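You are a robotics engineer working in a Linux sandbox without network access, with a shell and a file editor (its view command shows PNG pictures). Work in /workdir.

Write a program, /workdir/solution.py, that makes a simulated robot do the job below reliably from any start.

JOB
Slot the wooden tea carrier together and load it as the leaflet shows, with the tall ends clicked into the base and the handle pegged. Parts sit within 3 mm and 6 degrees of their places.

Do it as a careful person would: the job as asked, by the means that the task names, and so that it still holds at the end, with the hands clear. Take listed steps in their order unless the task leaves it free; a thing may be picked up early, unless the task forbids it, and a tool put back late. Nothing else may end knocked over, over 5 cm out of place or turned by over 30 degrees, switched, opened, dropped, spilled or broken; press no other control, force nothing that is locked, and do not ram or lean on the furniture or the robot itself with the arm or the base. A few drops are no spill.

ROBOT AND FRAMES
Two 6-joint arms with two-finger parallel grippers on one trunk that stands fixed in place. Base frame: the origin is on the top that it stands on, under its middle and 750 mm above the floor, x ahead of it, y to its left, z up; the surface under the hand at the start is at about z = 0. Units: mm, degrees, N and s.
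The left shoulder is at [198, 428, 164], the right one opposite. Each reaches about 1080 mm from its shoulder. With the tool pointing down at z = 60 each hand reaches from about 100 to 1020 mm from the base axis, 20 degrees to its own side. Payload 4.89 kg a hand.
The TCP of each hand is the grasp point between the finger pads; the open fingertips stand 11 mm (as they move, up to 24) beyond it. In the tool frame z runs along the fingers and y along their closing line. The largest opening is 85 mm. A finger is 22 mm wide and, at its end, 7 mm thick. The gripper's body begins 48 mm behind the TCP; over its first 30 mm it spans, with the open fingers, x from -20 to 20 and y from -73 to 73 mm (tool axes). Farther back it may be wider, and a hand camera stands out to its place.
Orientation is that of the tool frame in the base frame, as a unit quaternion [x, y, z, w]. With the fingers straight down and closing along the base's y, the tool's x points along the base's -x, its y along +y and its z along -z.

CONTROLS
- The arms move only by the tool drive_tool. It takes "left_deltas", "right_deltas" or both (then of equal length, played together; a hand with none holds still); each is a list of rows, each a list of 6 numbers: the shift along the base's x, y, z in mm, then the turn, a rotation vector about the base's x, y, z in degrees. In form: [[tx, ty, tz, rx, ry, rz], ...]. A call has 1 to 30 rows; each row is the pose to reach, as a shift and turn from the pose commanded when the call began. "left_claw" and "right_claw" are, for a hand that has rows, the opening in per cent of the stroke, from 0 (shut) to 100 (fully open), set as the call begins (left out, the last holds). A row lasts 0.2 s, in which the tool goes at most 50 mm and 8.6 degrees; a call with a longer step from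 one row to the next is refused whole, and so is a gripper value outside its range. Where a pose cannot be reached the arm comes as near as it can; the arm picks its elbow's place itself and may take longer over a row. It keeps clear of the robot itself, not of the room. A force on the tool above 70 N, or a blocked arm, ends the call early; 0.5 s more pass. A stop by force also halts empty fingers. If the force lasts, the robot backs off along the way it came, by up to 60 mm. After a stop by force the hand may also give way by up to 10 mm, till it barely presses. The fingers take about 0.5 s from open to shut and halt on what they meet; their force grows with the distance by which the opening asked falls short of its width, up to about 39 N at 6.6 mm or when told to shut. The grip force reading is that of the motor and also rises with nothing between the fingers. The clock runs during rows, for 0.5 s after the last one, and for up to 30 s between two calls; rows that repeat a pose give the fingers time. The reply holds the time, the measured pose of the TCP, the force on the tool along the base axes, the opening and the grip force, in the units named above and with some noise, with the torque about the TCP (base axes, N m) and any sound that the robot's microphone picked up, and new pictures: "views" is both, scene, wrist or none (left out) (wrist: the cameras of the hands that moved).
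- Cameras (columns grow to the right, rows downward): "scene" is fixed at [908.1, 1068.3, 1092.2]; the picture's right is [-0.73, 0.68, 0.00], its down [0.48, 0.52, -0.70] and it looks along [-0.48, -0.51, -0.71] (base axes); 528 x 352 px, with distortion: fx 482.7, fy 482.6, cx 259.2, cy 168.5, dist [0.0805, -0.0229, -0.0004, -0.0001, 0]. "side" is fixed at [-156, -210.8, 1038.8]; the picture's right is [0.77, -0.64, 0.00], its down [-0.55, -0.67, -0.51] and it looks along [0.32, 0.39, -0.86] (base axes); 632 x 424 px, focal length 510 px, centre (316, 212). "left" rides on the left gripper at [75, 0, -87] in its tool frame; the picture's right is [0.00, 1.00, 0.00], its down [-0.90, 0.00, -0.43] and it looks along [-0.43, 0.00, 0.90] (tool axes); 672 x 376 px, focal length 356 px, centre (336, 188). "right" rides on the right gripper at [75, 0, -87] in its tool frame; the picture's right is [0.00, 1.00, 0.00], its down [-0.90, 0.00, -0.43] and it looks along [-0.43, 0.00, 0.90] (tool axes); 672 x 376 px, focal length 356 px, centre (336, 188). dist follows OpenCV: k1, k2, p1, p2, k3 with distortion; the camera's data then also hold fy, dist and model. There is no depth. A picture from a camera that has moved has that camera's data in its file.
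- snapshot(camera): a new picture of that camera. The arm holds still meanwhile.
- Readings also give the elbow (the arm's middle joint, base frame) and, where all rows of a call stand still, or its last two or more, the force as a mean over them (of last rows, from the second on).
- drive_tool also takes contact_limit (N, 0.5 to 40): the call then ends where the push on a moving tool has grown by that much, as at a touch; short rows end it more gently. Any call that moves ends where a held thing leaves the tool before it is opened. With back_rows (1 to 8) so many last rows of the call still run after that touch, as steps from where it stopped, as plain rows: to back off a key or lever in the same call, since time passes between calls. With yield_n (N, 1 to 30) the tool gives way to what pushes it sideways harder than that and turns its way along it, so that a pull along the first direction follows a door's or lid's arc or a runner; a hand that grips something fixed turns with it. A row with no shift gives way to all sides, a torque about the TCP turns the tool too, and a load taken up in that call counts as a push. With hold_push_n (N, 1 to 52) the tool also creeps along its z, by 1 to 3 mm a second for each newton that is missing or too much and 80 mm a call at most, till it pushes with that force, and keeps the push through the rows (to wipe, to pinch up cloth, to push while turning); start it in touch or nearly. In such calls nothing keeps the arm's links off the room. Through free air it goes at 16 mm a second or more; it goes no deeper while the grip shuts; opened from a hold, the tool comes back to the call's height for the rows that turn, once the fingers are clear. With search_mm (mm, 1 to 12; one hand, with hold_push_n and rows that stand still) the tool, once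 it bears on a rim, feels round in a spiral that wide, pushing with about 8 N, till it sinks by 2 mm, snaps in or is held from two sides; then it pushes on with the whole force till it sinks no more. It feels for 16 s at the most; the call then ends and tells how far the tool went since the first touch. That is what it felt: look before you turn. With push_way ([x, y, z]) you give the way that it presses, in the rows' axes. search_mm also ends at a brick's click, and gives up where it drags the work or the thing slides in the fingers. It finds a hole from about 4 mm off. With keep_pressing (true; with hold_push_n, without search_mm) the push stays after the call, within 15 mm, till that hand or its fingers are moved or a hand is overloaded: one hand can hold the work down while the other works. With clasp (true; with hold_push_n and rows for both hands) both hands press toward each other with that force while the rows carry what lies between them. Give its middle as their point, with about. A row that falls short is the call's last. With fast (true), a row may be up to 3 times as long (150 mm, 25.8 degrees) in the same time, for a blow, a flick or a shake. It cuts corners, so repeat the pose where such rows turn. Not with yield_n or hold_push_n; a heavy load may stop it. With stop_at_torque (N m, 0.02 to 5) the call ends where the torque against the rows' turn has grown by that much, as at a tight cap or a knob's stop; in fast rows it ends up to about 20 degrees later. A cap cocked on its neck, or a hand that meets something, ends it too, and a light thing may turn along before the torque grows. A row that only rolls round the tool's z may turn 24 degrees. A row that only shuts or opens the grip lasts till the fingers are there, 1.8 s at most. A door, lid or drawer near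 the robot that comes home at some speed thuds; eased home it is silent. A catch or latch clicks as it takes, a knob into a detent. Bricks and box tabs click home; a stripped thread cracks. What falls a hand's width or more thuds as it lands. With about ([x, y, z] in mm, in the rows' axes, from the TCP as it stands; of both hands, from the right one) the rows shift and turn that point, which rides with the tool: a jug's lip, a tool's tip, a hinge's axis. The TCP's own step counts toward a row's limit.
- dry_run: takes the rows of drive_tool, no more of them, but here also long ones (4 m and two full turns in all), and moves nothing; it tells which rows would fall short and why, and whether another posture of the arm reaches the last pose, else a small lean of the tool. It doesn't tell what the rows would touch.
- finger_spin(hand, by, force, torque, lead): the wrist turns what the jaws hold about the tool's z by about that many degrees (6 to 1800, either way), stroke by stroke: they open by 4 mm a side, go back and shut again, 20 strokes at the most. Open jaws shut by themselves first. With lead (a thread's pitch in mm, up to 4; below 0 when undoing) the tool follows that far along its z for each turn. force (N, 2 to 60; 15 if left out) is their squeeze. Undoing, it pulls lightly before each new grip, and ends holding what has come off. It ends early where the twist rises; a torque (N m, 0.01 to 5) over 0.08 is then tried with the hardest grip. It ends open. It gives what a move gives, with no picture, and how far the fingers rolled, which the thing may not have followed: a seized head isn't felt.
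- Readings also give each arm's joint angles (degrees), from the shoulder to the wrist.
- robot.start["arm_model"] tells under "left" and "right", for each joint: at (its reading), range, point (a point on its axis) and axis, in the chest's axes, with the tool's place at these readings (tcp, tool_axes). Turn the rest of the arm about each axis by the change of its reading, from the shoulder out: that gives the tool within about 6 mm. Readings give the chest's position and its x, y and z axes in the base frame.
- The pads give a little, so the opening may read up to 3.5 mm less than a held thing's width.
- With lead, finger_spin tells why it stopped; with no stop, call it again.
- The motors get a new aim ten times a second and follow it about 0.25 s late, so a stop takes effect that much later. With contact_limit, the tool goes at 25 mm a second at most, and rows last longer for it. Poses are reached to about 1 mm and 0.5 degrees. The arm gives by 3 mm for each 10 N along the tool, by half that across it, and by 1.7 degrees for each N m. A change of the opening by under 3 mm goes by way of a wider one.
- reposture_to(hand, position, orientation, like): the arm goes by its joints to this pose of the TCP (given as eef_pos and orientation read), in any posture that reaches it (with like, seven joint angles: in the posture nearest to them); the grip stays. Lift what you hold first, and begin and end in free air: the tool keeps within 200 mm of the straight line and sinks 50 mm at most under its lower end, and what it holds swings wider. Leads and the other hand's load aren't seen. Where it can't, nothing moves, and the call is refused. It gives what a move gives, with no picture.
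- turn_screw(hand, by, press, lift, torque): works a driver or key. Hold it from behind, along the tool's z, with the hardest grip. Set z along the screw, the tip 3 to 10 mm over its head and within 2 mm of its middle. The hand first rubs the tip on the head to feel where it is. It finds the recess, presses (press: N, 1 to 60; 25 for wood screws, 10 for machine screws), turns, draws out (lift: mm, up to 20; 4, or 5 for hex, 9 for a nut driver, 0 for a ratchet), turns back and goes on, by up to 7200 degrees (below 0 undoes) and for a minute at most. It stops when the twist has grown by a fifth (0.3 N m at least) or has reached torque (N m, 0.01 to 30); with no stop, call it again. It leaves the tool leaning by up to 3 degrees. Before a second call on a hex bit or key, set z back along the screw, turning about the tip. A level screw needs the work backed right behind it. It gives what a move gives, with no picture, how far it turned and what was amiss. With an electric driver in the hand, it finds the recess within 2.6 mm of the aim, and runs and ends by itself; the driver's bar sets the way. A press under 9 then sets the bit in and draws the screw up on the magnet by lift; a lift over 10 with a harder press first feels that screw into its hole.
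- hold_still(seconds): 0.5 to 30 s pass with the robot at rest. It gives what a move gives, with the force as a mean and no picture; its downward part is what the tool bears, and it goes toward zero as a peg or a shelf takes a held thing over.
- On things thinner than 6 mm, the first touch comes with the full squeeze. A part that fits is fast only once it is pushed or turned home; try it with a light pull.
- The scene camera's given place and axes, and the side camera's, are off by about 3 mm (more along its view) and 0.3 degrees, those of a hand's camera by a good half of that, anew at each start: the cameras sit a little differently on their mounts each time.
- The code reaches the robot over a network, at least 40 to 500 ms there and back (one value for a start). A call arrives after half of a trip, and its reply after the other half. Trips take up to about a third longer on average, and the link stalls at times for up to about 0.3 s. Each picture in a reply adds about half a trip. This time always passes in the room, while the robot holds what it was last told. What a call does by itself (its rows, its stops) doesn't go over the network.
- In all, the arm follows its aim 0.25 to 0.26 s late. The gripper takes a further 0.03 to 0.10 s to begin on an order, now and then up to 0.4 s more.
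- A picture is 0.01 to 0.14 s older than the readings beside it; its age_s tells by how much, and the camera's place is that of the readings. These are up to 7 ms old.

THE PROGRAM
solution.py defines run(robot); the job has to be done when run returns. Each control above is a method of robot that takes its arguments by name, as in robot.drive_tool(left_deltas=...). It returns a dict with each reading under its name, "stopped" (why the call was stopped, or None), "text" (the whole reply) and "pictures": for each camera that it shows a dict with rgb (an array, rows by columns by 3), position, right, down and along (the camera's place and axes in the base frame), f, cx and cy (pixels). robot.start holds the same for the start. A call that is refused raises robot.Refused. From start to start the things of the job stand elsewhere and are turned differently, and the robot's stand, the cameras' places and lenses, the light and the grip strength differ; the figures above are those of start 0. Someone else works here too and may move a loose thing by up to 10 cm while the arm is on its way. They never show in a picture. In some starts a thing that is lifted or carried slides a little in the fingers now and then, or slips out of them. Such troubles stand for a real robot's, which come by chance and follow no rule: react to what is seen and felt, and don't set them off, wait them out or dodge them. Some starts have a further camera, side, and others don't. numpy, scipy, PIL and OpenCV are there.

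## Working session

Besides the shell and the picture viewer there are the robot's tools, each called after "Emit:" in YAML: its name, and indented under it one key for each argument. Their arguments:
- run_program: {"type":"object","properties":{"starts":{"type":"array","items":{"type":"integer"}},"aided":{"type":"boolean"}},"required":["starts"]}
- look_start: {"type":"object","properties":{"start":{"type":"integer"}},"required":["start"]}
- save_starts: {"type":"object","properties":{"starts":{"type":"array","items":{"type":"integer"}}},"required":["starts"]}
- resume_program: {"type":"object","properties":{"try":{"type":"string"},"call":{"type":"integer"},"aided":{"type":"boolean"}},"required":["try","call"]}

Start 0 reads:
time_s: 0.0
left_eef_pos: [172.3, 812.4, 346.0]
left_orientation: [0.0, 1.0, 0.002, -0.001]
left_force: [0.5, -0.3, -0.3]
left_wrist_torque: [0.01, -0.01, 0.02]
left_finger_gap: 85.2
left_grip_force: 0.0
left_joint angles: [-93.2, -14.5, 0.0, 102.7, 88.3, 90.1, -93.2]
left_elbow: [73.4, 316.9, 575.1]
right_eef_pos: [560.9, 14.3, 302.3]
right_orientation: [0.0, 1.0, 0.0, 0.001]
right_force: [-0.1, 0.4, 0.6]
right_wrist_torque: [0.02, -0.03, -0.02]
right_finger_gap: 85.2
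right_grip_force: 0.0
right_joint angles: [29.3, 21.7, 0.0, 70.4, 92.2, 90.0, 29.2]
right_elbow: [192.8, -337.5, 560.1]
chest position: [-0.0, 0.1, 164.2]
chest axes: [[1.0, 0.0, 0.0], [0.0, 1.0, 0.0], [0.0, 0.0, 1.0]]
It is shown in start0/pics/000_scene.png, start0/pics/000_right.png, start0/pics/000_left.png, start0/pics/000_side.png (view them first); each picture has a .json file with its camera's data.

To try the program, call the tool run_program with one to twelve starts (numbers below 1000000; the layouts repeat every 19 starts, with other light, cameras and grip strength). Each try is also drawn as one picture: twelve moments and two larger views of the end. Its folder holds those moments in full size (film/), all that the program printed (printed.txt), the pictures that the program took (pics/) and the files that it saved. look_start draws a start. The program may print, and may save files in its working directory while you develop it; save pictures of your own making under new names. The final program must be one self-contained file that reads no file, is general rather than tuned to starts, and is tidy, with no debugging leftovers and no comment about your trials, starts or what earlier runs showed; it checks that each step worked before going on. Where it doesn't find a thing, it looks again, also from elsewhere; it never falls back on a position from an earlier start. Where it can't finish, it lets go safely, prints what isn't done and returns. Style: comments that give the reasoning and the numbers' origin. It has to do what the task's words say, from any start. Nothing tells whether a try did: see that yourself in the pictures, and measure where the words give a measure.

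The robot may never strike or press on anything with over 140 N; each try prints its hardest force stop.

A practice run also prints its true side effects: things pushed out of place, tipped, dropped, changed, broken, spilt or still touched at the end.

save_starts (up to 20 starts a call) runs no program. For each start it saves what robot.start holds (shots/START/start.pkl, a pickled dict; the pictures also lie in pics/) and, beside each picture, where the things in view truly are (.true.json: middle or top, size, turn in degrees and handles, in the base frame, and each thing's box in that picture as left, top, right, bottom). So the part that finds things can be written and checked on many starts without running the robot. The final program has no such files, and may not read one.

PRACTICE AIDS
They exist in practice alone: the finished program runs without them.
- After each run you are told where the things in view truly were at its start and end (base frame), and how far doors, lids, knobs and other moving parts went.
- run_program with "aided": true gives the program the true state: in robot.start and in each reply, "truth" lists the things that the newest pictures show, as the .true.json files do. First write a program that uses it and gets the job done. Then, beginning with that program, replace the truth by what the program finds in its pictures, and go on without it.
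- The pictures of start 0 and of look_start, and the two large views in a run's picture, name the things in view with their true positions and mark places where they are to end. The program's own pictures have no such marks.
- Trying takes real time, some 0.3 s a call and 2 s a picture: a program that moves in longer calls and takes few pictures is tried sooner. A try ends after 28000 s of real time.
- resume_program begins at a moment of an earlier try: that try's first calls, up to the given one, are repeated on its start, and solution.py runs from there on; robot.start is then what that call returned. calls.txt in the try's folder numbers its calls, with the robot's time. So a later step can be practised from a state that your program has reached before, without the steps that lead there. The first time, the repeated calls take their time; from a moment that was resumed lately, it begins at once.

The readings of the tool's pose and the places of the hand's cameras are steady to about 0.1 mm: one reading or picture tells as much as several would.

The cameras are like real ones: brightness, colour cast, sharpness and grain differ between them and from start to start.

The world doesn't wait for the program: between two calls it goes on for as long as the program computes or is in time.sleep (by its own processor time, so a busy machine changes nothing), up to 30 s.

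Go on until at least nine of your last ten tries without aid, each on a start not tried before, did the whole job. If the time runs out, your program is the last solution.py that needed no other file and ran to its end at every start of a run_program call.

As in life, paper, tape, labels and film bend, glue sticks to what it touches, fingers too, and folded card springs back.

```bash
cd /workdir; ls -laR . | head -100; nproc; free -g; python3 -c "import numpy, scipy, cv2, PIL; print(numpy.__version__, scipy.__version__, cv2.__version__, PIL.__version__)"
```

```text
.:
total 16
drwxr-xr-x  4 agent agent 4096 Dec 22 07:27 .
drwxr-xr-x 22 root  root  4096 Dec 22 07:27 ..
drwxr-xr-x  2 agent agent 4096 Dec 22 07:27 pics
drwxr-xr-x  3 agent agent 4096 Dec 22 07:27 start0

./pics:
total 8
drwxr-xr-x 2 agent agent 4096 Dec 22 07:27 .
drwxr-xr-x 4 agent agent 4096 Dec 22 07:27 ..

./start0:
total 12
drwxr-xr-x 3 agent agent 4096 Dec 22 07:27 .
drwxr-xr-x 4 agent agent 4096 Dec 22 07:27 ..
drwxr-xr-x 2 agent agent 4096 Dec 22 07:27 pics

./start0/pics:
total 1304
drwxr-xr-x 2 agent agent   4096 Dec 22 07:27 .
drwxr-xr-x 3 agent agent   4096 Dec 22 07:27 ..
-rw-r--r-- 1 agent agent    189 Jan  1  1970 000_left.json
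-rw-r--r-- 1 agent agent 304124 Jan  1  1970 000_left.png
-rw-r--r-- 1 agent agent    190 Jan  1  1970 000_right.json
-rw-r--r-- 1 agent agent 289325 Jan  1  1970 000_right.png
-rw-r--r-- 1 agent agent    277 Jan  1  1970 000_scene.json
-rw-r--r-- 1 agent agent 289323 Jan  1  1970 000_scene.png
-rw-r--r-- 1 agent agent    198 Jan  1  1970 000_side.json
-rw-r--r-- 1 agent agent 419521 Jan  1  1970 000_side.png
2
               total        used        free      shared  buff/cache   available
Mem:               3           0           3           0           0           3
Swap:              0           0           0
2.3.5 1.16.1 4.12.0 12.3.0
```

View /workdir/start0/pics/000_scene.png

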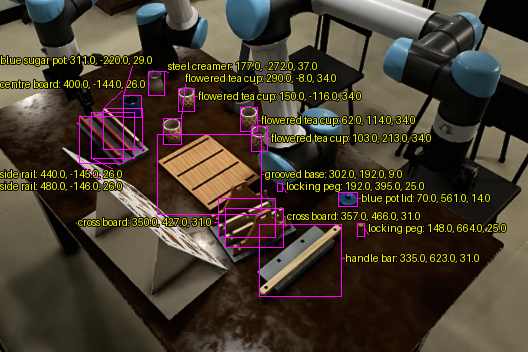

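View /workdir/start0/pics/000_right.png

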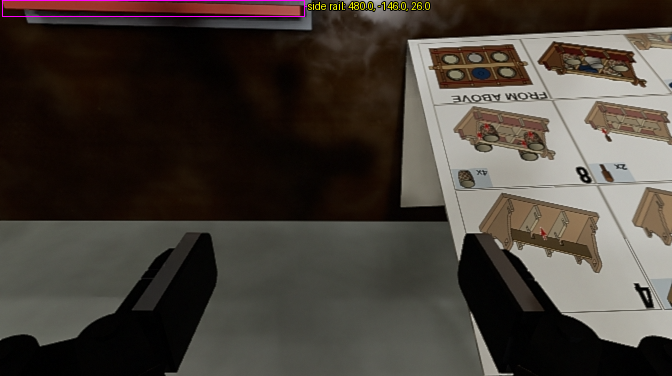

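View /workdir/start0/pics/000_left.png

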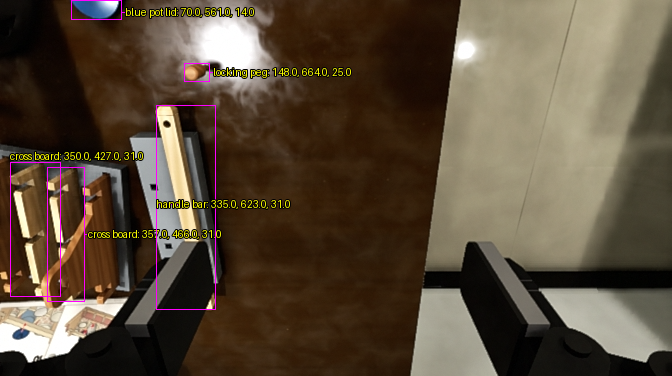

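View /workdir/start0/pics/000_side.png

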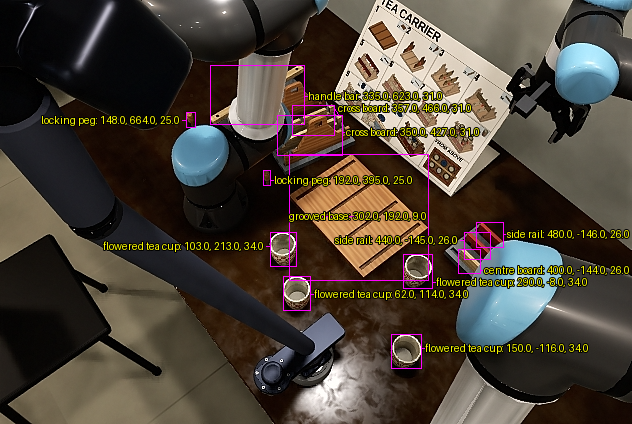

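Emit:
save_starts:
  starts: [0,1,2,3,4,5,6,7,8,9,10,11,12,13,14,15,16,17,18]

```text
shots/0: start.pkl, pics/000_scene.true.json, pics/000_right.true.json, pics/000_left.true.json, pics/000_side.true.json
shots/1: start.pkl, pics/000_scene.true.json, pics/000_right.true.json, pics/000_left.true.json, pics/000_side.true.json
shots/2: start.pkl, pics/000_scene.true.json, pics/000_right.true.json, pics/000_left.true.json, pics/000_side.true.json
shots/3: start.pkl, pics/000_scene.true.json, pics/000_right.true.json, pics/000_left.true.json, pics/000_side.true.json
shots/4: start.pkl, pics/000_scene.true.json, pics/000_right.true.json, pics/000_left.true.json, pics/000_side.true.json
shots/5: start.pkl, pics/000_scene.true.json, pics/000_right.true.json, pics/000_left.true.json, pics/000_side.true.json
shots/6: start.pkl, pics/000_scene.true.json, pics/000_right.true.json, pics/000_left.true.json, pics/000_side.true.json
shots/7: start.pkl, pics/000_scene.true.json, pics/000_right.true.json, pics/000_left.true.json, pics/000_side.true.json
shots/8: start.pkl, pics/000_scene.true.json, pics/000_right.true.json, pics/000_left.true.json, pics/000_side.true.json
shots/9: start.pkl, pics/000_scene.true.json, pics/000_right.true.json, pics/000_left.true.json, pics/000_side.true.json
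shots/10: start.pkl, pics/000_scene.true.json, pics/000_right.true.json, pics/000_left.true.json, pics/000_side.true.json
shots/11: start.pkl, pics/000_scene.true.json, pics/000_right.true.json, pics/000_left.true.json, pics/000_side.true.json
shots/12: start.pkl, pics/000_scene.true.json, pics/000_right.true.json, pics/000_left.true.json, pics/000_side.true.json
shots/13: start.pkl, pics/000_scene.true.json, pics/000_right.true.json, pics/000_left.true.json, pics/000_side.true.json
shots/14: start.pkl, pics/000_scene.true.json, pics/000_right.true.json, pics/000_left.true.json, pics/000_side.true.json
shots/15: start.pkl, pics/000_scene.true.json, pics/000_right.true.json, pics/000_left.true.json, pics/000_side.true.json
shots/16: start.pkl, pics/000_scene.true.json, pics/000_right.true.json, pics/000_left.true.json, pics/000_side.true.json
shots/17: start.pkl, pics/000_scene.true.json, pics/000_right.true.json, pics/000_left.true.json, pics/000_side.true.json
shots/18: start.pkl, pics/000_scene.true.json, pics/000_right.true.json, pics/000_left.true.json, pics/000_side.true.json
```

```bash
cd /workdir; cat start0/pics/*.json; ls -R shots | head -40
```

```text
{"position": [97.2, 812.9, 434.2], "right": [0.0001, 1.0, 0.0037], "down": [0.903, -0.0017, 0.4296], "along": [0.4297, 0.0033, -0.903], "f": 356.2, "cx": 336.0, "cy": 188.0, "age_s": 0.105}{"position": [485.5, 14.0, 388.3], "right": [-0.0005, 1.0, 0.0011], "down": [0.902, -0.0001, 0.4318], "along": [0.4318, 0.0012, -0.902], "f": 356.2, "cx": 336.0, "cy": 188.0, "age_s": 0.091}{"position": [908.1, 1068.3, 1092.2], "right": [-0.7343, 0.6788, 0.0], "down": [0.4839, 0.5235, -0.7013], "along": [-0.4761, -0.5149, -0.7129], "f": 482.7, "cx": 259.2, "cy": 168.5, "fy": 482.6, "dist": [0.0805, -0.0229, -0.0004, -0.0001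, 0], "model": "radial", "age_s": 0.103}{"position": [-156.0, -210.8, 1038.8], "right": [0.7724, -0.6351, 0.0], "down": [-0.5473, -0.6656, -0.5073], "along": [0.3222, 0.3919, -0.8617], "f": 510.4, "cx": 316.0, "cy": 212.0, "age_s": 0.099}shots:
0
1
10
11
12
13
14
15
16
17
18
2
3
4
5
6
7
8
9

shots/0:
pics
start.pkl

shots/0/pics:
000_left.json
000_left.png
000_left.true.json
000_right.json
000_right.png
000_right.true.json
000_scene.json
000_scene.png
000_scene.true.json
000_side.json
000_side.png
000_side.true.json

shots/1:
```

```bash
cd /workdir; cat shots/0/pics/000_scene.true.json; echo; python3 -c "
import pickle
d=pickle.load(open('shots/0/start.pkl','rb'))
for k,v in d.items():
    if k=='pictures':
        for c,p in v.items(): print(c,{kk:(vv if kk!='rgb' else vv.shape) for kk,vv in p.items()})
    else: print(k,repr(v))
"
```

```text
{"time_s": 0.0, "things": [{"name": "grooved base", "centre": [302.0, 192.0, 9.0], "size": [268.0, 196.0, 18.0], "yaw": -91.0, "tilt": 0, "foot_top_z": [0.0, 18.0], "box": [157, 134, 261, 214]}, {"name": "cross board", "centre": [357.0, 466.0, 31.0], "size": [8.0, 180.0, 52.0], "yaw": -101.0, "tilt": 0, "foot_top_z": [5.0, 57.0], "box": [225, 208, 283, 247]}, {"name": "cross board", "centre": [350.0, 427.0, 31.0], "size": [8.0, 180.0, 52.0], "yaw": -101.0, "tilt": 0, "foot_top_z": [5.0, 57.0], "box": [218, 198, 275, 237]}, {"name": "centre board", "centre": [400.0, -144.0, 26.0], "size": [216.0, 8.0, 42.0], "yaw": -91.0, "tilt": 0, "foot_top_z": [5.0, 47.0], "box": [103, 108, 142, 149]}, {"name": "side rail", "centre": [440.0, -145.0, 26.0], "size": [256.0, 8.0, 42.0], "yaw": -91.0, "tilt": 0, "foot_top_z": [5.0, 47.0], "box": [91, 112, 134, 158]}, {"name": "side rail", "centre": [480.0, -146.0, 26.0], "size": [256.0, 8.0, 42.0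], "yaw": -91.0, "tilt": 0, "foot_top_z": [5.0, 47.0], "box": [79, 116, 123, 163]}, {"name": "handle bar", "centre": [335.0, 623.0, 31.0], "size": [298.0, 18.0, 14.0], "yaw": 0.0, "tilt": 0, "foot_top_z": [24.0, 38.0], "box": [259, 224, 341, 296]}, {"name": "locking peg", "centre": [192.0, 395.0, 25.0], "size": [15.0, 15.0, 50.0], "yaw": 162.0, "tilt": 0, "foot_top_z": [0.0, 50.0], "box": [277, 183, 282, 191]}, {"name": "locking peg", "centre": [148.0, 664.0, 25.0], "size": [15.0, 15.0, 50.0], "yaw": -89.0, "tilt": 0, "foot_top_z": [0.0, 50.0], "box": [357, 223, 364, 236]}, {"name": "flowered tea cup", "centre": [62.0, 114.0, 34.0], "size": [55.0, 55.0, 68.0], "yaw": 114.0, "tilt": 0, "foot_top_z": [0.0, 68.0], "box": [240, 107, 257, 131]}, {"name": "flowered tea cup", "centre": [150.0, -116.0, 34.0], "size": [55.0, 55.0, 68.0], "yaw": 163.0, "tilt": 0, "foot_top_z": [0.0, 68.0], "box": [178, 88, 194, 111]}, {"name": "flowered tea cup", "centre": [103.0, 213.0, 34.0], "size": [55.0, 55.0, 68.0], "yaw": 177.0, "tilt": 0, "foot_top_z": [0.0, 68.0], "box": [251, 126, 267, 151]}, {"name": "flowered tea cup", "centre": [290.0, -8.0, 34.0], "size": [55.0, 55.0, 68.0], "yaw": 3.0, "tilt": 0, "foot_top_z": [0.0, 68.0], "box": [163, 118, 181, 144]}, {"name": "steel creamer", "centre": [177.0, -272.0, 37.0], "size": [53.0, 53.0, 74.0], "yaw": -113.0, "tilt": 0, "foot_top_z": [0.0, 74.0], "box": [148, 71, 164, 95]}, {"name": "blue sugar pot", "centre": [311.0, -220.0, 29.0], "size": [54.0, 54.0, 58.0], "yaw": 146.0, "tilt": 0, "foot_top_z": [0.0, 58.0], "box": [123, 95, 141, 117]}, {"name": "blue pot lid", "centre": [70.0, 561.0, 14.0], "size": [54.0, 54.0, 27.0], "yaw": -144.0, "tilt": 0, "foot_top_z": [0.0, 27.0], "box": [338, 192, 357, 206]}]}
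stopped None
text 'time_s: 0.0\nleft_eef_pos: [172.3, 812.4, 346.0]\nleft_orientation: [0.0, 1.0, 0.002, -0.001]\nleft_force: [0.5, -0.3, -0.3]\nleft_wrist_torque: [0.01, -0.01, 0.02]\nleft_finger_gap: 85.2\nleft_grip_force: 0.0\nleft_joint angles: [-93.2, -14.5, 0.0, 102.7, 88.3, 90.1, -93.2]\nleft_elbow: [73.4, 316.9, 575.1]\nright_eef_pos: [560.9, 14.3, 302.3]\nright_orientation: [0.0, 1.0, 0.0, 0.001]\nright_force: [-0.1, 0.4, 0.6]\nright_wrist_torque: [0.02, -0.03, -0.02]\nright_finger_gap: 85.2\nright_grip_force: 0.0\nright_joint angles: [29.3, 21.7, 0.0, 70.4, 92.2, 90.0, 29.2]\nright_elbow: [192.8, -337.5, 560.1]\nchest position: [-0.0, 0.1, 164.2]\nchest axes: [[1.0, 0.0, 0.0], [0.0, 1.0, 0.0], [0.0, 0.0, 1.0]]'
time_s 0.0
left_eef_pos [172.3, 812.4, 346.0]
left_orientation [0.0, 1.0, 0.002, -0.001]
left_force [0.5, -0.3, -0.3]
left_wrist_torque [0.01, -0.01, 0.02]
left_finger_gap 85.2
left_grip_force 0.0
left_joint angles [-93.2, -14.5, 0.0, 102.7, 88.3, 90.1, -93.2]
left_elbow [73.4, 316.9, 575.1]
right_eef_pos [560.9, 14.3, 302.3]
right_orientation [0.0, 1.0, 0.0, 0.001]
right_force [-0.1, 0.4, 0.6]
right_wrist_torque [0.02, -0.03, -0.02]
right_finger_gap 85.2
right_grip_force 0.0
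right_joint angles [29.3, 21.7, 0.0, 70.4, 92.2, 90.0, 29.2]
right_elbow [192.8, -337.5, 560.1]
chest position [-0.0, 0.1, 164.2]
chest axes [[1.0, 0.0, 0.0], [0.0, 1.0, 0.0], [0.0, 0.0, 1.0]]
scene {'position': array([ 908.1, 1068.3, 1092.2]), 'right': array([-0.7343,  0.6788,  0.    ]), 'down': array([ 0.4839,  0.5235, -0.7013]), 'along': array([-0.4761, -0.5149, -0.7129]), 'f': 482.7, 'cx': 259.2, 'cy': 168.5, 'fy': 482.6, 'dist': array([ 0.0805, -0.0229, -0.0004, -0.0001,  0.    ]), 'model': 'radial', 'age_s': 0.103, 'rgb': (352, 528, 3)}
right {'position': array([485.5,  14. , 388.3]), 'right': array([-5.0e-04,  1.0e+00,  1.1e-03]), 'down': array([ 9.020e-01, -1.000e-04,  4.318e-01]), 'along': array([ 0.4318,  0.0012, -0.902 ]), 'f': 356.2, 'cx': 336.0, 'cy': 188.0, 'age_s': 0.091, 'rgb': (376, 672, 3)}
left {'position': array([ 97.2, 812.9, 434.2]), 'right': array([1.0e-04, 1.0e+00, 3.7e-03]), 'down': array([ 0.903 , -0.0017,  0.4296]), 'along': array([ 0.4297,  0.0033, -0.903 ]), 'f': 356.2, 'cx': 336.0, 'cy': 188.0, 'age_s': 0.105, 'rgb': (376, 672, 3)}
side {'position': array([-156. , -210.8, 1038.8]), 'right': array([ 0.7724, -0.6351,  0.    ]), 'down': array([-0.5473, -0.6656, -0.5073]), 'along': array([ 0.3222,  0.3919, -0.8617]), 'f': 510.4, 'cx': 316.0, 'cy': 212.0, 'age_s': 0.099, 'rgb': (424, 632, 3)}
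arm_model {'left': {'at': [-93.16, -14.55, 0.0, 102.71, 88.34, 90.07, -93.17], 'range': [[-170.0, 170.0], [-95.0, 112.0], [0.0, 0.0], [2.0, 164.0], [-66.0, 273.0], [-170.0, 170.0], [-175.0, 175.0]], 'point': [[60.0, 420.0, 0.0], [197.8, 427.6, 0.0], [197.8, 427.6, 0.0], [72.9, 313.8, 411.4], [51.3, 705.0, 424.0], [178.1, 712.0, 424.0], [172.4, 812.1, 324.3]], 'axis': [[0.0, 0.0, -1.0], [-0.9985, -0.0552, 0.0], [0.0, 0.0, 0.0], [-0.9985, -0.0552, 0.0], [0.9985, 0.0552, 0.0], [-0.0552, 0.9985, 0.0031], [0.0013, -0.0031, 1.0]], 'slides': [False, False, False, False, False, False, False], 'tcp': [172.2, 812.6, 182.3], 'tool_axes': [[-1.0, 0.0001, 0.0014], [0.0001, 1.0, 0.0031], [-0.0013, 0.0031, -1.0]]}, 'right': {'at': [29.26, 21.72, 0.0, 70.39, 92.18, 90.01, 29.24], 'range': [[-170.0, 170.0], [-95.0, 112.0], [0.0, 0.0], [2.0, 164.0], [-66.0, 273.0], [-170.0, 170.0], [-175.0, 175.0]], 'point': [[60.0, -420.0, 0.0], [-7.4, -299.6, 0.0], [-7.4, -299.6, 0.0], [193.8, -337.0, 394.9], [535.6, -145.6, 380.4], [473.5, -34.8, 380.4], [560.8, 14.1, 280.5]], 'axis': [[0.0, 0.0, 1.0], [-0.4887, 0.8724, 0.0], [0.0, 0.0, 0.0], [-0.4887, 0.8724, 0.0], [0.4887, -0.8724, 0.0], [-0.8724, -0.4887, -0.0011], [0.0011, 0.0003, -1.0]], 'slides': [False, False, False, False, False, False, False], 'tcp': [561.0, 14.2, 138.4], 'tool_axes': [[-1.0, -0.0003, -0.0011], [-0.0003, 1.0, 0.0003], [0.0011, 0.0003, -1.0]]}}
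```

```bash
cd /workdir; mkdir -p v; python3 -c "
from PIL import Image
for g in range(0,19,6):
    W=Image.new('RGB',(528*3,352*2))
    for i in range(6):
        if g+i<19:
            W.paste(Image.open(f'shots/{g+i}/pics/000_scene.png').resize((528,352)),(528*(i%3),352*(i//3)))
    W.save(f'v/scene{g}.png')
for i in range(19): print(i,[Image.open(f'shots/{i}/pics/000_{c}.png').size for c in ('scene','side','left','right')])
"
```

```text
0 [(528, 352), (632, 424), (672, 376), (672, 376)]
1 [(528, 352), (632, 424), (672, 376), (672, 376)]
2 [(528, 352), (632, 424), (672, 376), (672, 376)]
3 [(528, 352), (632, 424), (672, 376), (672, 376)]
4 [(528, 352), (632, 424), (672, 376), (672, 376)]
5 [(528, 352), (632, 424), (672, 376), (672, 376)]
6 [(528, 352), (632, 424), (672, 376), (672, 376)]
7 [(528, 352), (632, 424), (672, 376), (672, 376)]
8 [(528, 352), (632, 424), (672, 376), (672, 376)]
9 [(528, 352), (632, 424), (672, 376), (672, 376)]
10 [(528, 352), (632, 424), (672, 376), (672, 376)]
11 [(528, 352), (632, 424), (672, 376), (672, 376)]
12 [(528, 352), (632, 424), (672, 376), (672, 376)]
13 [(528, 352), (632, 424), (672, 376), (672, 376)]
14 [(528, 352), (632, 424), (672, 376), (672, 376)]
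15 [(528, 352), (632, 424), (672, 376), (672, 376)]
16 [(528, 352), (632, 424), (672, 376), (672, 376)]
17 [(528, 352), (632, 424), (672, 376), (672, 376)]
18 [(528, 352), (632, 424), (672, 376), (672, 376)]
```

View /workdir/v/scene0.png

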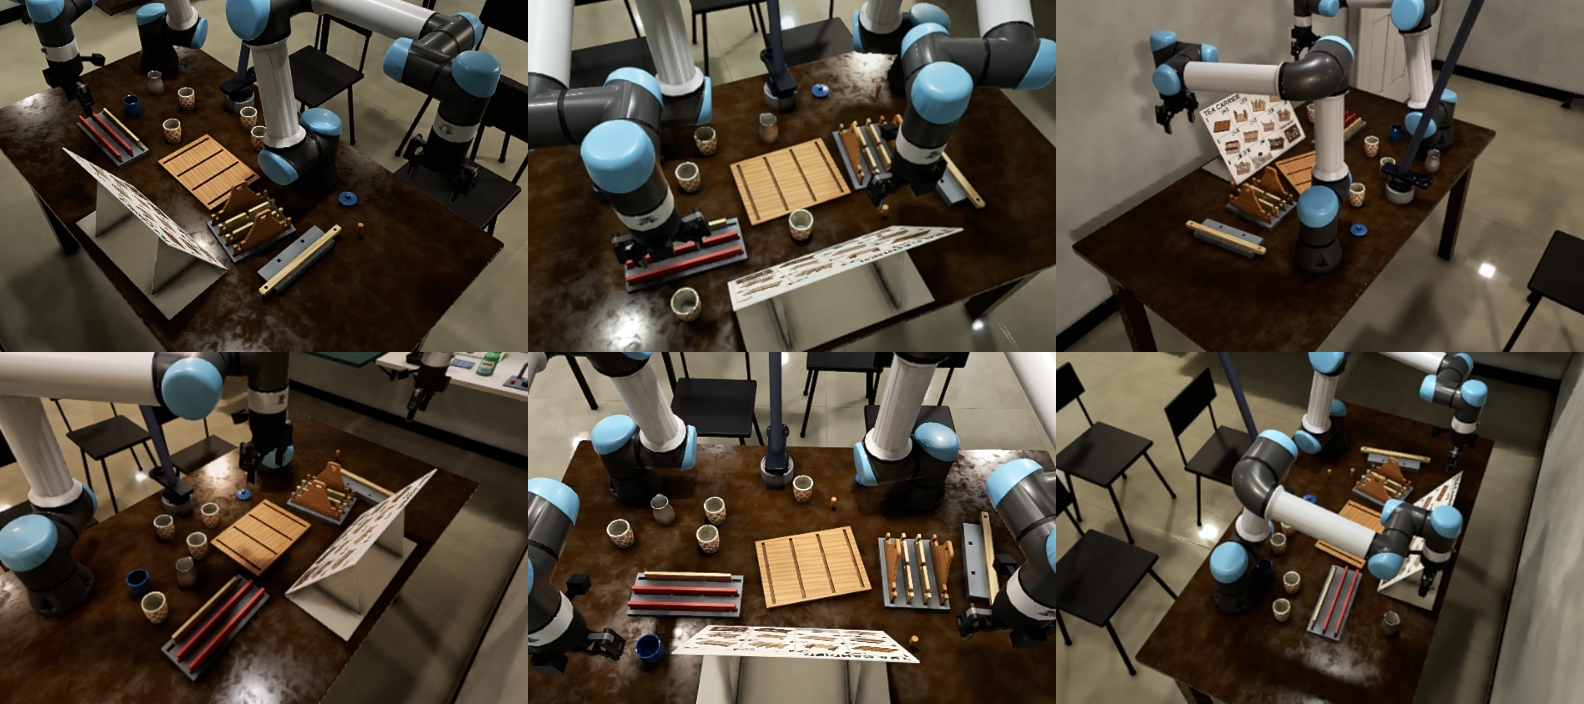

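View /workdir/v/scene6.png

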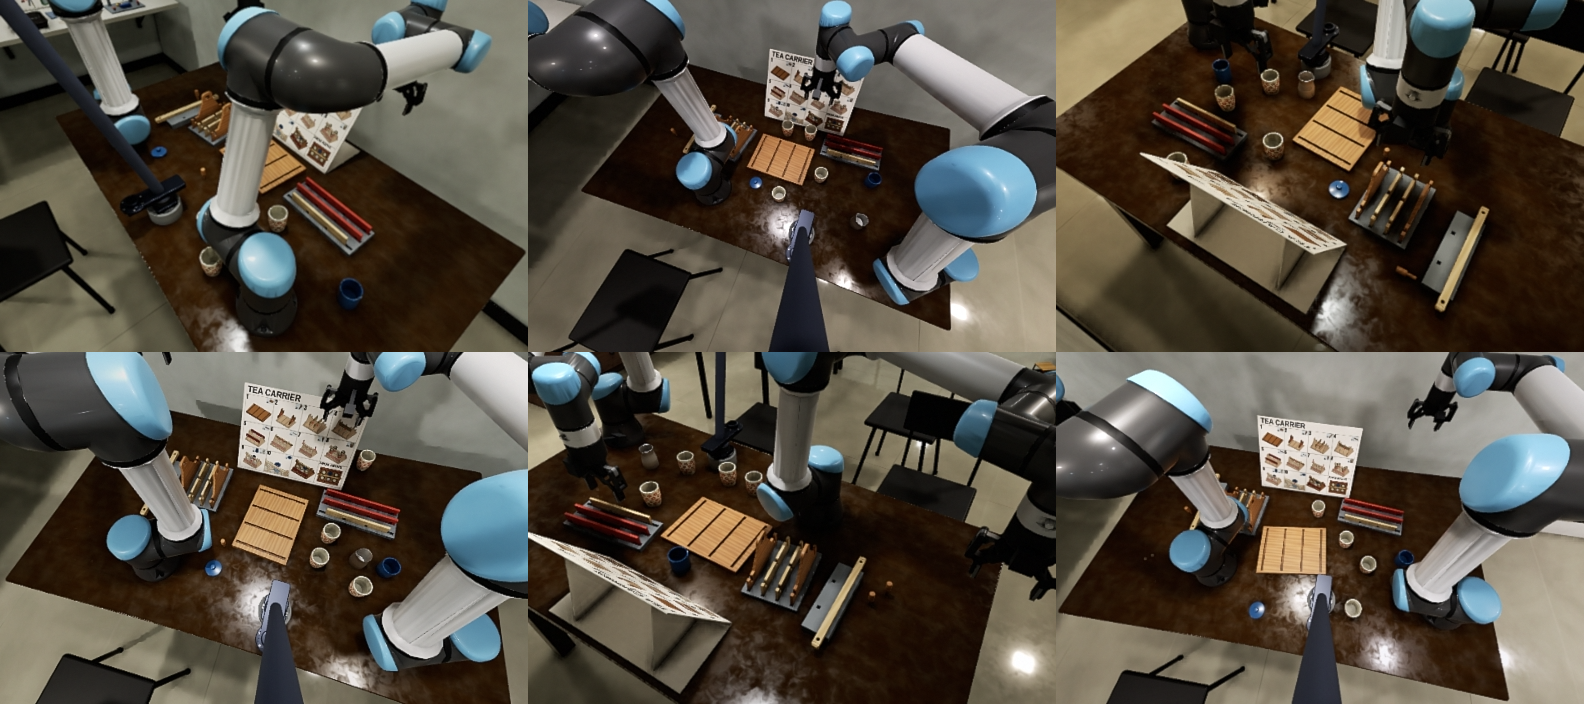

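```bash
cd /workdir; python3 -c "
import json,pickle,glob
for i in range(19):
    d=pickle.load(open(f'shots/{i}/start.pkl','rb'))
    T={}
    for f in glob.glob(f'shots/{i}/pics/*.true.json'):
        for t in json.load(open(f))['things']:
            T[(t['name'],tuple(t['centre']))]=t
    print('==',i,d['left_eef_pos'],d['right_eef_pos'],d['chest position'],list(d['pictures']), d['pictures']['scene']['position'])
    print('; '.join(f\"{k[0].split()[-1] if 'board' not in k[0] else k[0].split()[0]} {int(k[1][0])},{int(k[1][1])},{int(k[1][2])} y{int(t['yaw'])}\" for k,t in sorted(T.items())))
"
```

```text
== 0 [172.3, 812.4, 346.0] [560.9, 14.3, 302.3] [-0.0, 0.1, 164.2] ['scene', 'right', 'left', 'side'] [ 908.1 1068.3 1092.2]
lid 70,561,14 y-144; pot 311,-220,29 y146; centre 400,-144,26 y-91; cross 350,427,31 y-101; cross 357,466,31 y-101; cup 62,114,34 y114; cup 103,213,34 y177; cup 150,-116,34 y163; cup 290,-8,34 y3; base 302,192,9 y-91; bar 335,623,31 y0; peg 148,664,25 y-89; peg 192,395,25 y162; rail 440,-145,26 y-91; rail 480,-146,26 y-91; creamer 177,-272,37 y-113
== 1 [558.7, 50.5, 244.2] [537.9, -384.4, 266.4] [-0.0, 0.1, 163.9] ['scene', 'right', 'left', 'side'] [ 896.  -300.3  943. ]
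lid 19,125,14 y-91; pot 183,-529,29 y-85; centre 376,-382,26 y-93; cross 300,136,31 y-96; cross 304,176,31 y-96; cup 123,-259,34 y112; cup 226,-330,34 y-170; cup 455,-109,34 y154; cup 550,-402,34 y60; base 304,-84,9 y-89; bar 405,323,31 y2; peg 97,280,25 y148; peg 483,101,25 y111; rail 416,-384,26 y-93; rail 456,-386,26 y-93; creamer 135,-84,37 y-62
== 2 [577.9, 464.0, 315.5] [653.4, -281.9, 271.8] [0.0, 0.0, 163.7] ['scene', 'right', 'left', 'side'] [-581.7 1291.6 1111.1]
lid 14,253,14 y159; pot 201,-333,29 y59; centre 373,-220,26 y-88; cross 355,372,31 y-89; cross 356,332,31 y-89; cup 96,-75,34 y-42; cup 102,130,34 y-59; cup 224,-170,34 y-85; cup 582,-254,34 y132; base 323,100,9 y-25; bar 330,555,31 y10; peg 496,349,25 y-51; rail 413,-218,26 y-88; rail 452,-217,26 y-88; creamer -21,-222,37 y-143; tall 354,412,72 y-89
== 3 [474.8, 654.1, 267.5] [388.4, 19.4, 335.9] [-0.0, -0.0, 164.0] ['scene', 'right', 'left', 'side'] [ 787.7 -438.3  772. ]
lid 126,195,14 y56; pot 206,-280,29 y157; centre 397,-207,26 y-86; cross 358,371,31 y-79; cross 365,332,31 y-79; cup 89,-113,34 y-20; cup 151,20,34 y-177; cup 223,-93,34 y-89; cup 306,-295,34 y-7; base 314,90,9 y-88; bar 429,524,31 y-1; peg 251,613,25 y105; rail 437,-204,26 y-86; rail 477,-201,26 y-86; creamer 275,-176,37 y-162; tall 350,410,72 y-79
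== 4 [593.5, 408.2, 269.3] [653.6, -281.9, 269.1] [0.0, -0.1, 164.3] ['scene', 'right', 'left', 'side'] [878.2  63.6 995.8]
lid 15,267,14 y-133; pot 566,-257,29 y58; centre 380,-205,26 y-90; cross 336,346,31 y-91; cross 337,386,31 y-91; cup 89,80,34 y112; cup 177,-163,34 y167; cup 261,-402,34 y49; cup 272,-168,34 y19; base 326,105,9 y-77; bar 299,561,31 y-8; peg 130,168,25 y-147; peg 526,339,25 y-69; rail 420,-205,26 y-90; rail 460,-205,26 y-90; creamer 177,-312,37 y-79
== 5 [602.3, 200.0, 311.5] [653.5, -282.1, 272.2] [0.1, 0.0, 164.2] ['scene', 'right', 'left', 'side'] [  671.  -1103.7  1472.9]
lid 111,83,14 y-76; pot 112,-301,29 y178; centre 347,-313,26 y-86; cross 360,232,31 y-101; cross 368,271,31 y-101; cup 107,-99,34 y82; cup 108,-188,34 y53; cup 227,-320,34 y66; cup 242,-430,34 y-131; base 341,-7,9 y83; bar 350,450,31 y10; peg 134,231,25 y142; peg 221,275,25 y-125; rail 387,-310,26 y-86; rail 427,-307,26 y-86; creamer 586,-328,37 y82
== 6 [513.8, 225.4, 324.9] [653.4, -282.2, 271.8] [-0.1, 0.0, 164.2] ['scene', 'right', 'left', 'side'] [-162.3 -675.7  811.8]
lid 108,267,14 y-45; pot 228,-536,29 y155; centre 338,-327,26 y-90; cross 371,278,31 y-82; cross 376,239,31 y-82; cup 9,-257,34 y-106; cup 68,-140,34 y-42; cup 236,-261,34 y-142; base 377,-11,9 y88; bar 325,420,31 y0; peg 168,48,25 y-142; peg 410,492,25 y170; rail 378,-327,26 y-90; rail 418,-327,26 y-90; creamer 126,-278,37 y73; tall 365,318,72 y-82
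== 7 [207.3, 919.9, 296.6] [466.6, 87.5, 254.5] [0.1, 0.2, 164.0] ['scene', 'right', 'left', 'side'] [-103.1   19.6  841.5]
lid 144,256,14 y98; pot 311,-228,29 y-29; centre 392,-115,26 y-90; cross 315,430,31 y-99; cross 322,469,31 y-99; cup 115,134,34 y-180; cup 258,-10,34 y-118; cup 450,208,34 y-117; cup 460,95,34 y-8; base 295,186,9 y-91; bar 317,616,31 y0; peg 256,724,25 y-50; peg 434,662,25 y-23; rail 432,-115,26 y-90; rail 472,-115,26 y-90; creamer 116,-202,37 y141
== 8 [406.8, 450.4, 317.4] [384.4, 56.9, 339.3] [0.1, -0.0, 164.1] ['scene', 'right', 'left', 'side'] [874.  550.5 914.9]
lid 378,311,14 y-53; pot 202,-236,29 y46; centre 378,-152,26 y-89; cross 345,435,31 y-90; cross 345,475,31 y-90; cup 165,-67,34 y-44; cup 296,-143,34 y-90; cup 370,92,34 y-152; cup 563,-85,34 y73; base 179,215,9 y178; bar 392,656,31 y-1; peg 218,370,25 y-175; peg 495,562,7 y3; rail 418,-151,26 y-89; rail 458,-150,26 y-89; creamer 114,35,37 y-170
== 9 [576.3, 538.3, 344.4] [558.2, -56.0, 274.3] [-0.0, 0.0, 164.1] ['scene', 'right', 'left', 'side'] [-100.9   16.4  842.6]
lid 79,228,14 y-24; pot 225,-318,29 y-85; centre 372,-206,26 y-95; cross 380,347,31 y-91; cross 381,387,31 y-91; cup 137,-236,34 y69; cup 194,-100,34 y99; cup 291,-123,34 y-4; cup 638,-206,34 y-180; base 293,81,9 y-6; bar 340,527,31 y-1; peg 166,220,25 y-71; peg 473,575,25 y99; rail 412,-209,26 y-95; rail 451,-213,26 y-95; creamer 232,-230,37 y176
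== 10 [349.5, 901.1, 317.0] [473.5, 36.1, 240.5] [-0.1, 0.1, 163.8] ['scene', 'right', 'left', 'side'] [895.  791.1 895.8]
pot 443,185,29 y-17; centre 382,-97,26 y-83; cross 324,464,31 y-82; cross 329,424,31 y-82; cup 79,189,34 y166; cup 82,86,34 y-173; cup 104,-72,34 y-58; cup 284,-63,34 y18; base 295,200,9 y-90; bar 337,619,31 y0; peg 246,710,25 y108; peg 296,684,25 y-20; rail 422,-92,26 y-83; rail 462,-87,26 y-83; creamer 142,-210,37 y103; tall 318,503,72 y-82
== 11 [318.5, 791.7, 304.7] [653.5, -282.0, 272.1] [0.2, -0.1, 163.9] ['scene', 'right', 'left', 'side'] [-97.8  10.4 844.1]
lid -67,222,14 y83; pot 204,-293,29 y-104; centre 342,-157,26 y-96; cross 311,370,31 y-93; cross 313,410,31 y-93; cup -10,-110,34 y-111; cup 152,-154,34 y-100; cup 241,-64,34 y-86; cup 365,69,34 y47; base 175,143,9 y98; bar 328,566,31 y1; peg 103,524,25 y63; peg 270,620,25 y-176; rail 382,-161,26 y-96; rail 421,-166,26 y-96; creamer 117,-276,37 y156
== 12 [139.2, 786.1, 336.3] [385.8, 46.5, 302.5] [0.0, -0.1, 163.9] ['scene', 'right', 'left', 'side'] [ 336.8 -645.1  685.9]
lid 61,160,14 y-44; pot 278,-104,29 y85; centre 379,-133,26 y-91; cross 345,435,31 y-90; cross 345,475,31 y-90; cup 109,284,34 y-128; cup 125,-98,34 y-12; cup 165,66,34 y-132; cup 189,179,34 y-177; base 350,216,9 y96; bar 279,637,31 y-4; peg 181,333,25 y-102; peg 468,549,25 y-80; rail 419,-134,26 y-91; rail 459,-135,26 y-91; creamer 78,-194,37 y29
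== 13 [493.7, 266.7, 265.5] [634.5, -197.1, 250.2] [0.0, 0.0, 164.0] ['scene', 'right', 'left', 'side'] [-245.1 -476.5  887.9]
lid -45,178,14 y-77; pot 135,-265,29 y-89; centre 339,-225,26 y-95; cross 331,263,31 y-94; cross 334,303,31 y-94; cup -63,-265,34 y-92; cup 57,-84,34 y92; cup 79,-172,34 y-165; cup 256,-278,34 y57; base 265,52,9 y11; bar 269,499,31 y-19; peg -3,281,25 y106; rail 379,-228,26 y-95; rail 419,-232,26 y-95; creamer 236,-395,37 y95; tall 337,343,72 y-94
== 14 [280.8, 760.3, 325.1] [383.5, 62.6, 284.8] [0.1, -0.0, 163.9] ['scene', 'right', 'left', 'side'] [-106.9   17.   838. ]
lid 36,99,14 y-163; pot 201,-157,29 y-164; centre 334,-191,26 y-87; cross 325,386,31 y-90; cross 325,426,31 y-90; cup -10,-230,34 y96; cup 96,-111,34 y-79; cup 201,-45,34 y125; cup 217,-250,34 y-71; base 252,162,9 y-8; bar 316,574,31 y-1; peg 11,229,25 y175; peg 197,426,25 y-113; rail 374,-189,26 y-87; rail 414,-187,26 y-87; creamer 88,-264,37 y-61
== 15 [179.1, 774.2, 339.3] [559.6, -42.5, 325.3] [-0.1, 0.1, 163.8] ['scene', 'right', 'left', 'side'] [848.1 902.4 729.4]
lid 294,726,14 y57; pot 220,-84,29 y-141; centre 385,-101,26 y-96; cross 382,435,31 y-98; cross 387,475,31 y-98; cup 122,217,34 y178; cup 206,-295,34 y113; cup 211,13,34 y-107; cup 465,263,34 y176; base 295,200,9 y-90; bar 325,620,31 y0; peg 461,329,25 y-134; rail 425,-105,26 y-96; rail 464,-109,26 y-96; creamer 87,88,37 y103; tall 393,515,72 y-98
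== 16 [423.0, 516.7, 332.1] [653.4, -282.1, 272.3] [-0.1, 0.0, 163.9] ['scene', 'right', 'left', 'side'] [ 845.3 -233.7  980.7]
lid 147,641,14 y88; pot 152,-127,29 y139; centre 326,-163,26 y-90; cross 274,389,31 y-94; cross 277,429,31 y-94; cup 84,-300,34 y155; cup 200,40,34 y88; cup 367,32,34 y7; cup 481,-235,34 y28; base 302,202,9 y177; bar 273,573,31 y2; peg 1,284,25 y-38; peg 419,375,25 y112; rail 366,-163,26 y-90; rail 406,-163,26 y-90; creamer 244,-136,37 y-133
== 17 [519.1, 213.2, 336.1] [553.6, -271.4, 251.7] [0.1, -0.1, 164.0] ['scene', 'right', 'left', 'side'] [108.8 900.3 676.9]
lid 333,519,14 y111; pot 161,-500,29 y-123; centre 390,-285,26 y-89; cross 275,269,31 y-89; cross 276,229,31 y-89; cup 63,-182,34 y-90; cup 210,-229,34 y2; cup 224,-395,34 y-10; cup 591,-274,34 y137; base 341,10,9 y22; bar 360,415,31 y-1; peg 129,33,25 y58; peg 135,204,25 y-14; rail 430,-284,26 y-89; rail 470,-283,26 y-89; creamer 273,-495,37 y129
== 18 [464.1, 451.3, 246.4] [561.1, 8.0, 312.5] [0.1, -0.1, 163.9] ['scene', 'right', 'left', 'side'] [928.  518.4 810. ]
lid 51,241,14 y1; pot 52,133,29 y-171; centre 305,-171,26 y-88; cross 337,369,31 y-93; cross 339,409,31 y-93; cup 134,141,34 y79; cup 200,-51,34 y121; cup 459,107,34 y-13; cup 509,-169,34 y-53; base 295,150,9 y-90; bar 268,563,31 y-2; peg 167,295,25 y177; peg 376,651,25 y14; rail 345,-169,26 y-88; rail 385,-168,26 y-88; creamer 210,-242,37 y66
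```

```bash
cd /workdir; mkdir -p dev; cat > dev/base.py <<'EOF'
import numpy as np, pickle, time, json
from scipy.spatial.transform import Rotation as Rot
import cv2
np.set_printoptions(precision=2, suppress=True, linewidth=160)
DOWN = np.diag([-1.0, 1.0, -1.0])
CAM_P = np.array([75.0, 0, -87.0])
def Rz(a): return Rot.from_euler('z', a, degrees=True).as_matrix()
def Ry(a): return Rot.from_euler('y', a, degrees=True).as_matrix()
def Rx(a): return Rot.from_euler('x', a, degrees=True).as_matrix()
def tool(yaw=0, pitch=0):
    "pitch>0: fingers lean forward (away from camera side)"
    return Rz(yaw) @ Ry(-pitch) @ DOWN
class Bot:
    def __init__(s, robot):
        s.r = robot; s.last = robot.start; s.n = 0
        s.cmd = {h: s.pose(h) for h in ('left', 'right')}
    def pose(s, h):
        return np.array(s.last[h + '_eef_pos'], float), Rot.from_quat(s.last[h + '_orientation']).as_matrix()
    def rows(s, h, p, R, step=45, ang=8):
        p0, R0 = s.cmd[h]
        d = np.array(p, float) - p0; rv = Rot.from_matrix(R @ R0.T).as_rotvec(degrees=True)
        n = int(max(1, np.ceil(np.linalg.norm(d) / step), np.ceil(np.linalg.norm(rv) / ang)))
        return [list(map(float, np.r_[d, rv] * (i + 1) / n)) for i in range(n)]
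    def go(s, h, p, R=None, claw=None, step=45, ang=8, hold=0, **kw):
        if R is None: R = s.cmd[h][1]
        rows = s.rows(h, p, R, step, ang)
        if len(rows) + hold > 30:
            p0, R0 = s.cmd[h]; m = rows[len(rows) // 2 - 1]
            s.go(h, p0 + m[:3], Rot.from_rotvec(m[3:], degrees=True).as_matrix() @ R0, claw, step, ang, **kw)
            if s.last['stopped']: return s.last
            return s.go(h, p, R, claw, step, ang, hold, **kw)
        rows += [rows[-1]] * hold
        a = {h + '_deltas': rows}
        if claw is not None: a[h + '_claw'] = claw
        s.last = s.r.drive_tool(**a, **kw)
        s.cmd[h] = (np.array(p, float), R)
        pm, Rm = s.pose(h)
        e = pm - p; ea = Rot.from_matrix(Rm @ R.T).as_rotvec(degrees=True)
        print(f'go {h} {np.array(p)} err {e} {ea} F {s.last[h+"_force"]} T {s.last[h+"_wrist_torque"]} gap {s.last[h+"_finger_gap"]} gf {s.last[h+"_grip_force"]} stop {s.last["stopped"]}')
        if s.last['stopped'] or np.linalg.norm(e) > 8: s.cmd[h] = (pm, Rm); print(s.last['text'])
        return s.last
    def snap(s, cam, name=None):
        r = s.r.snapshot(camera=cam)
        pic = r['pictures'][cam]
        s.n += 1
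        pickle.dump(dict(pic=pic, truth=r.get('truth'), read={k: v for k, v in s.last.items() if k not in ('pictures',)}), open(f'{name or "p%03d" % s.n}.pkl', 'wb'))
        return pic
    def view(s, h, target, dist, yaw=0, down=90, name=None):
        "camera at dist from target; down: angle of the view below the horizon"
        R = tool(yaw, 90 - down - 25.5)
        along = R @ np.array([-0.4305, 0, 0.9026])
        p = np.array(target, float) - dist * along - R @ CAM_P
        s.go(h, p, R, hold=1)
        return s.snap(h, name)
EOF
cat > dev/e1.py <<'EOF'
def run(robot):
    b = Bot(robot)
    print(robot.start.get('truth'))
    b.go('right', [450, 0, 380], claw=100)
    b.view('right', [620, 260, 150], 400, 0, 40, 'leaf0')
    print(b.last['text'])
    b.view('right', [620, 260, 150], 300, 0, 40, 'leaf1')
    b.view('right', [302, 192, 0], 400, 0, 90, 'base0')
    b.view('right', [302, 192, 0], 280, 0, 90, 'base1')
    b.view('right', [440, -145, 0], 330, 0, 90, 'rails0')
    b.view('right', [440, -145, 25], 300, 0, 50, 'rails1')
    b.view('right', [200, -100, 0], 450, 0, 90, 'cups0')
    b.go('right', [450, -200, 380], tool())
    b.go('left', [350, 700, 400], tool())
    b.view('left', [350, 600, 0], 350, 0, 90, 'bar0')
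    b.view('left', [350, 446, 0], 400, 0, 90, 'ends0')
    print(b.last['text'])
EOF
cat dev/base.py dev/e1.py > solution.py
```

```text
(no output)
```

Emit:
run_program:
  starts: [0]
  aided: true

```text
start 0: the program ran to its end; ended at 28 s after 21 calls; force stops 0; side effects: none; picture: runs/002_start0/film.png
truly, at the start (base frame, mm): grooved base middle [302.0, 192.0, 9.0], turned -91.0 degrees; cross board middle [357.0, 466.0, 31.0], turned -101.0 degrees; cross board middle [350.0, 427.0, 31.0], turned -101.0 degrees; centre board middle [400.0, -144.0, 26.0], turned -91.0 degrees; side rail middle [440.0, -145.0, 26.0], turned -91.0 degrees; side rail middle [480.0, -146.0, 26.0], turned -91.0 degrees; handle bar middle [335.0, 623.0, 31.0], turned 0.0 degrees; locking peg middle [192.0, 395.0, 25.0], turned 162.0 degrees; locking peg middle [148.0, 664.0, 25.0], turned -89.0 degrees; flowered tea cup middle [62.0, 114.0, 34.0], turned 114.0 degrees; flowered tea cup middle [150.0, -116.0, 34.0], turned 163.0 degrees; flowered tea cup middle [103.0, 213.0, 34.0], turned 177.0 degrees; flowered tea cup middle [290.0, -8.0, 34.0], turned 3.0 degrees; steel creamer middle [177.0, -272.0, 37.0], turned -113.0 degrees; blue sugar pot middle [311.0, -220.0, 29.0], turned 146.0 degrees; blue pot lid middle [70.0, 561.0, 14.0], turned -144.0 degrees
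truly, at the end (base frame, mm): grooved base middle [302.0, 192.0, 9.0], turned -91.0 degrees; cross board middle [357.0, 466.0, 31.0], turned -101.0 degrees; cross board middle [350.0, 427.0, 31.0], turned -101.0 degrees; centre board middle [400.0, -144.0, 26.0], turned -91.0 degrees; side rail middle [440.0, -145.0, 26.0], turned -91.0 degrees; side rail middle [480.0, -146.0, 26.0], turned -91.0 degrees; handle bar middle [335.0, 623.0, 31.0], turned 0.0 degrees; locking peg middle [192.0, 395.0, 25.0], turned 162.0 degrees; locking peg middle [148.0, 664.0, 25.0], turned -89.0 degrees; flowered tea cup middle [62.0, 114.0, 34.0], turned 114.0 degrees; flowered tea cup middle [150.0, -116.0, 34.0], turned 163.0 degrees; flowered tea cup middle [103.0, 213.0, 34.0], turned 177.0 degrees; flowered tea cup middle [290.0, -8.0, 34.0], turned 3.0 degrees; steel creamer middle [177.0, -272.0, 37.0], turned -113.0 degrees; blue sugar pot middle [311.0, -220.0, 29.0], turned 146.0 degrees; blue pot lid middle [70.0, 561.0, 14.0], turned -144.0 degrees
316.9, 575.1]
right_eef_pos: [497.9, 251.9, 295.1]
right_orientation: [0.001, 0.979, 0.0, 0.206]
right_force: [-0.6, -0.9, 0.6]
right_wrist_torque: [-0.01, -0.06, -0.04]
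right_finger_gap: 85.2
right_grip_force: 0.2
right_joint angles: [52.9, 36.5, 0.0, 55.5, 106.9, 108.8, 50.6]
right_elbow: [207.8, -215.5, 504.1]
right joints allow a turn about the tool's z of: [120.0, -220.0]
chest position: [-0.0, 0.1, 164.2]
chest axes: [[1.0, 0.0, 0.0], [0.0, 1.0, 0.0], [0.0, 0.0, 1.0]]
go right [332.25 192.   289.19] err [-2.05  0.5   1.71] [ 0.11  0.15 -0.03] F [0.7, 0.3, 0.6] T [-0.04, 0.0, -0.01] gap 85.2 gf 0.1 stop None
go right [332.24 192.   169.19] err [-3.14  1.    2.01] [0.14 0.15 0.09] F [-0.3, 0.5, -0.2] T [0.0, 0.0, -0.01] gap 85.2 gf 0.2 stop None
go right [ 470.24 -145.    219.19] err [-1.34  0.7  -1.19] [ 0.11  0.15 -0.03] F [-0.7, 1.2, -0.1] T [-0.02, 0.02, 0.01] gap 85.2 gf 0.0 stop None
go right [ 341.56 -145.    189.37] err [-3.06  2.1  -0.47] [ 0.   -0.09  0.  ] F [0.1, -0.2, -0.7] T [0.0, -0.02, 0.0] gap 85.2 gf 0.1 stop None
go right [ 230.25 -100.    339.19] err [-3.05  2.2   1.31] [ 0.11 -0.43 -0.03] F [0.3, 0.0, -0.2] T [0.0, -0.01, 0.0] gap 85.2 gf 0.1 stop None
go right [ 450 -200  380] err [-1.8 -0.8  1.5] [0.11 0.34 0.11] F [0.5, -0.6, 0.6] T [-0.02, 0.04, -0.01] gap 85.2 gf 0.0 stop None
go left [350 700 400] err [ 0.1 -0.1 -0.5] [0.46 0.34 0.  ] F [-0.3, 0.3, -0.8] T [0.05, 0.03, 0.0] gap 85.2 gf 0.1 stop None
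go left [380.25 600.   239.19] err [ 0.15 -0.7  -0.99] [ 0.16 -0.21  0.2 ] F [-0.6, -0.9, 0.4] T [0.0, -0.01, 0.02] gap 85.2 gf 0.1 stop None
go left [380.25 446.   289.19] err [-0.95 -0.5   2.11] [-0.09  0.15  0.14] F [0.0, -1.0, 0.7] T [0.0, 0.0, 0.0] gap 85.2 gf 0.0 stop None
time_s: 27.1
left_eef_pos: [379.3, 445.5, 291.3]
left_orientation: [-0.001, 0.975, -0.001, -0.222]
left_force: [0.0, -1.0, 0.7]
left_wrist_torque: [0.0, 0.0, 0.0]
left_finger_gap: 85.2
left_grip_force: 0.0
left_joint angles: [-21.9, -10.7, 0.0, 105.3, 70.6, 99.2, -19.8]
left_elbow: [-13.2, 382.6, 582.8]
right_eef_pos: [447.6, -200.8, 381.9]
right_orientation: [-0.001, 1.0, 0.0, -0.001]
right_force: [-0.4, 0.3, -0.3]
right_wrist_torque: [0.02, -0.02, -0.04]
right_finger_gap: 85.2
right_grip_force: 0.1
right_joint angles: [12.0, -8.8, 0.0, 92.9, 84.1, 90.0, 11.9]
right_elbow: [-6.8, -428.1, 584.1]
left joints allow a turn about the tool's z of: [150.0, -190.0]
chest position: [-0.0, 0.1, 164.2]
chest axes: [[1.0, 0.0, 0.0], [0.0, 1.0, 0.0], [0.0, 0.0, 1.0]]
```

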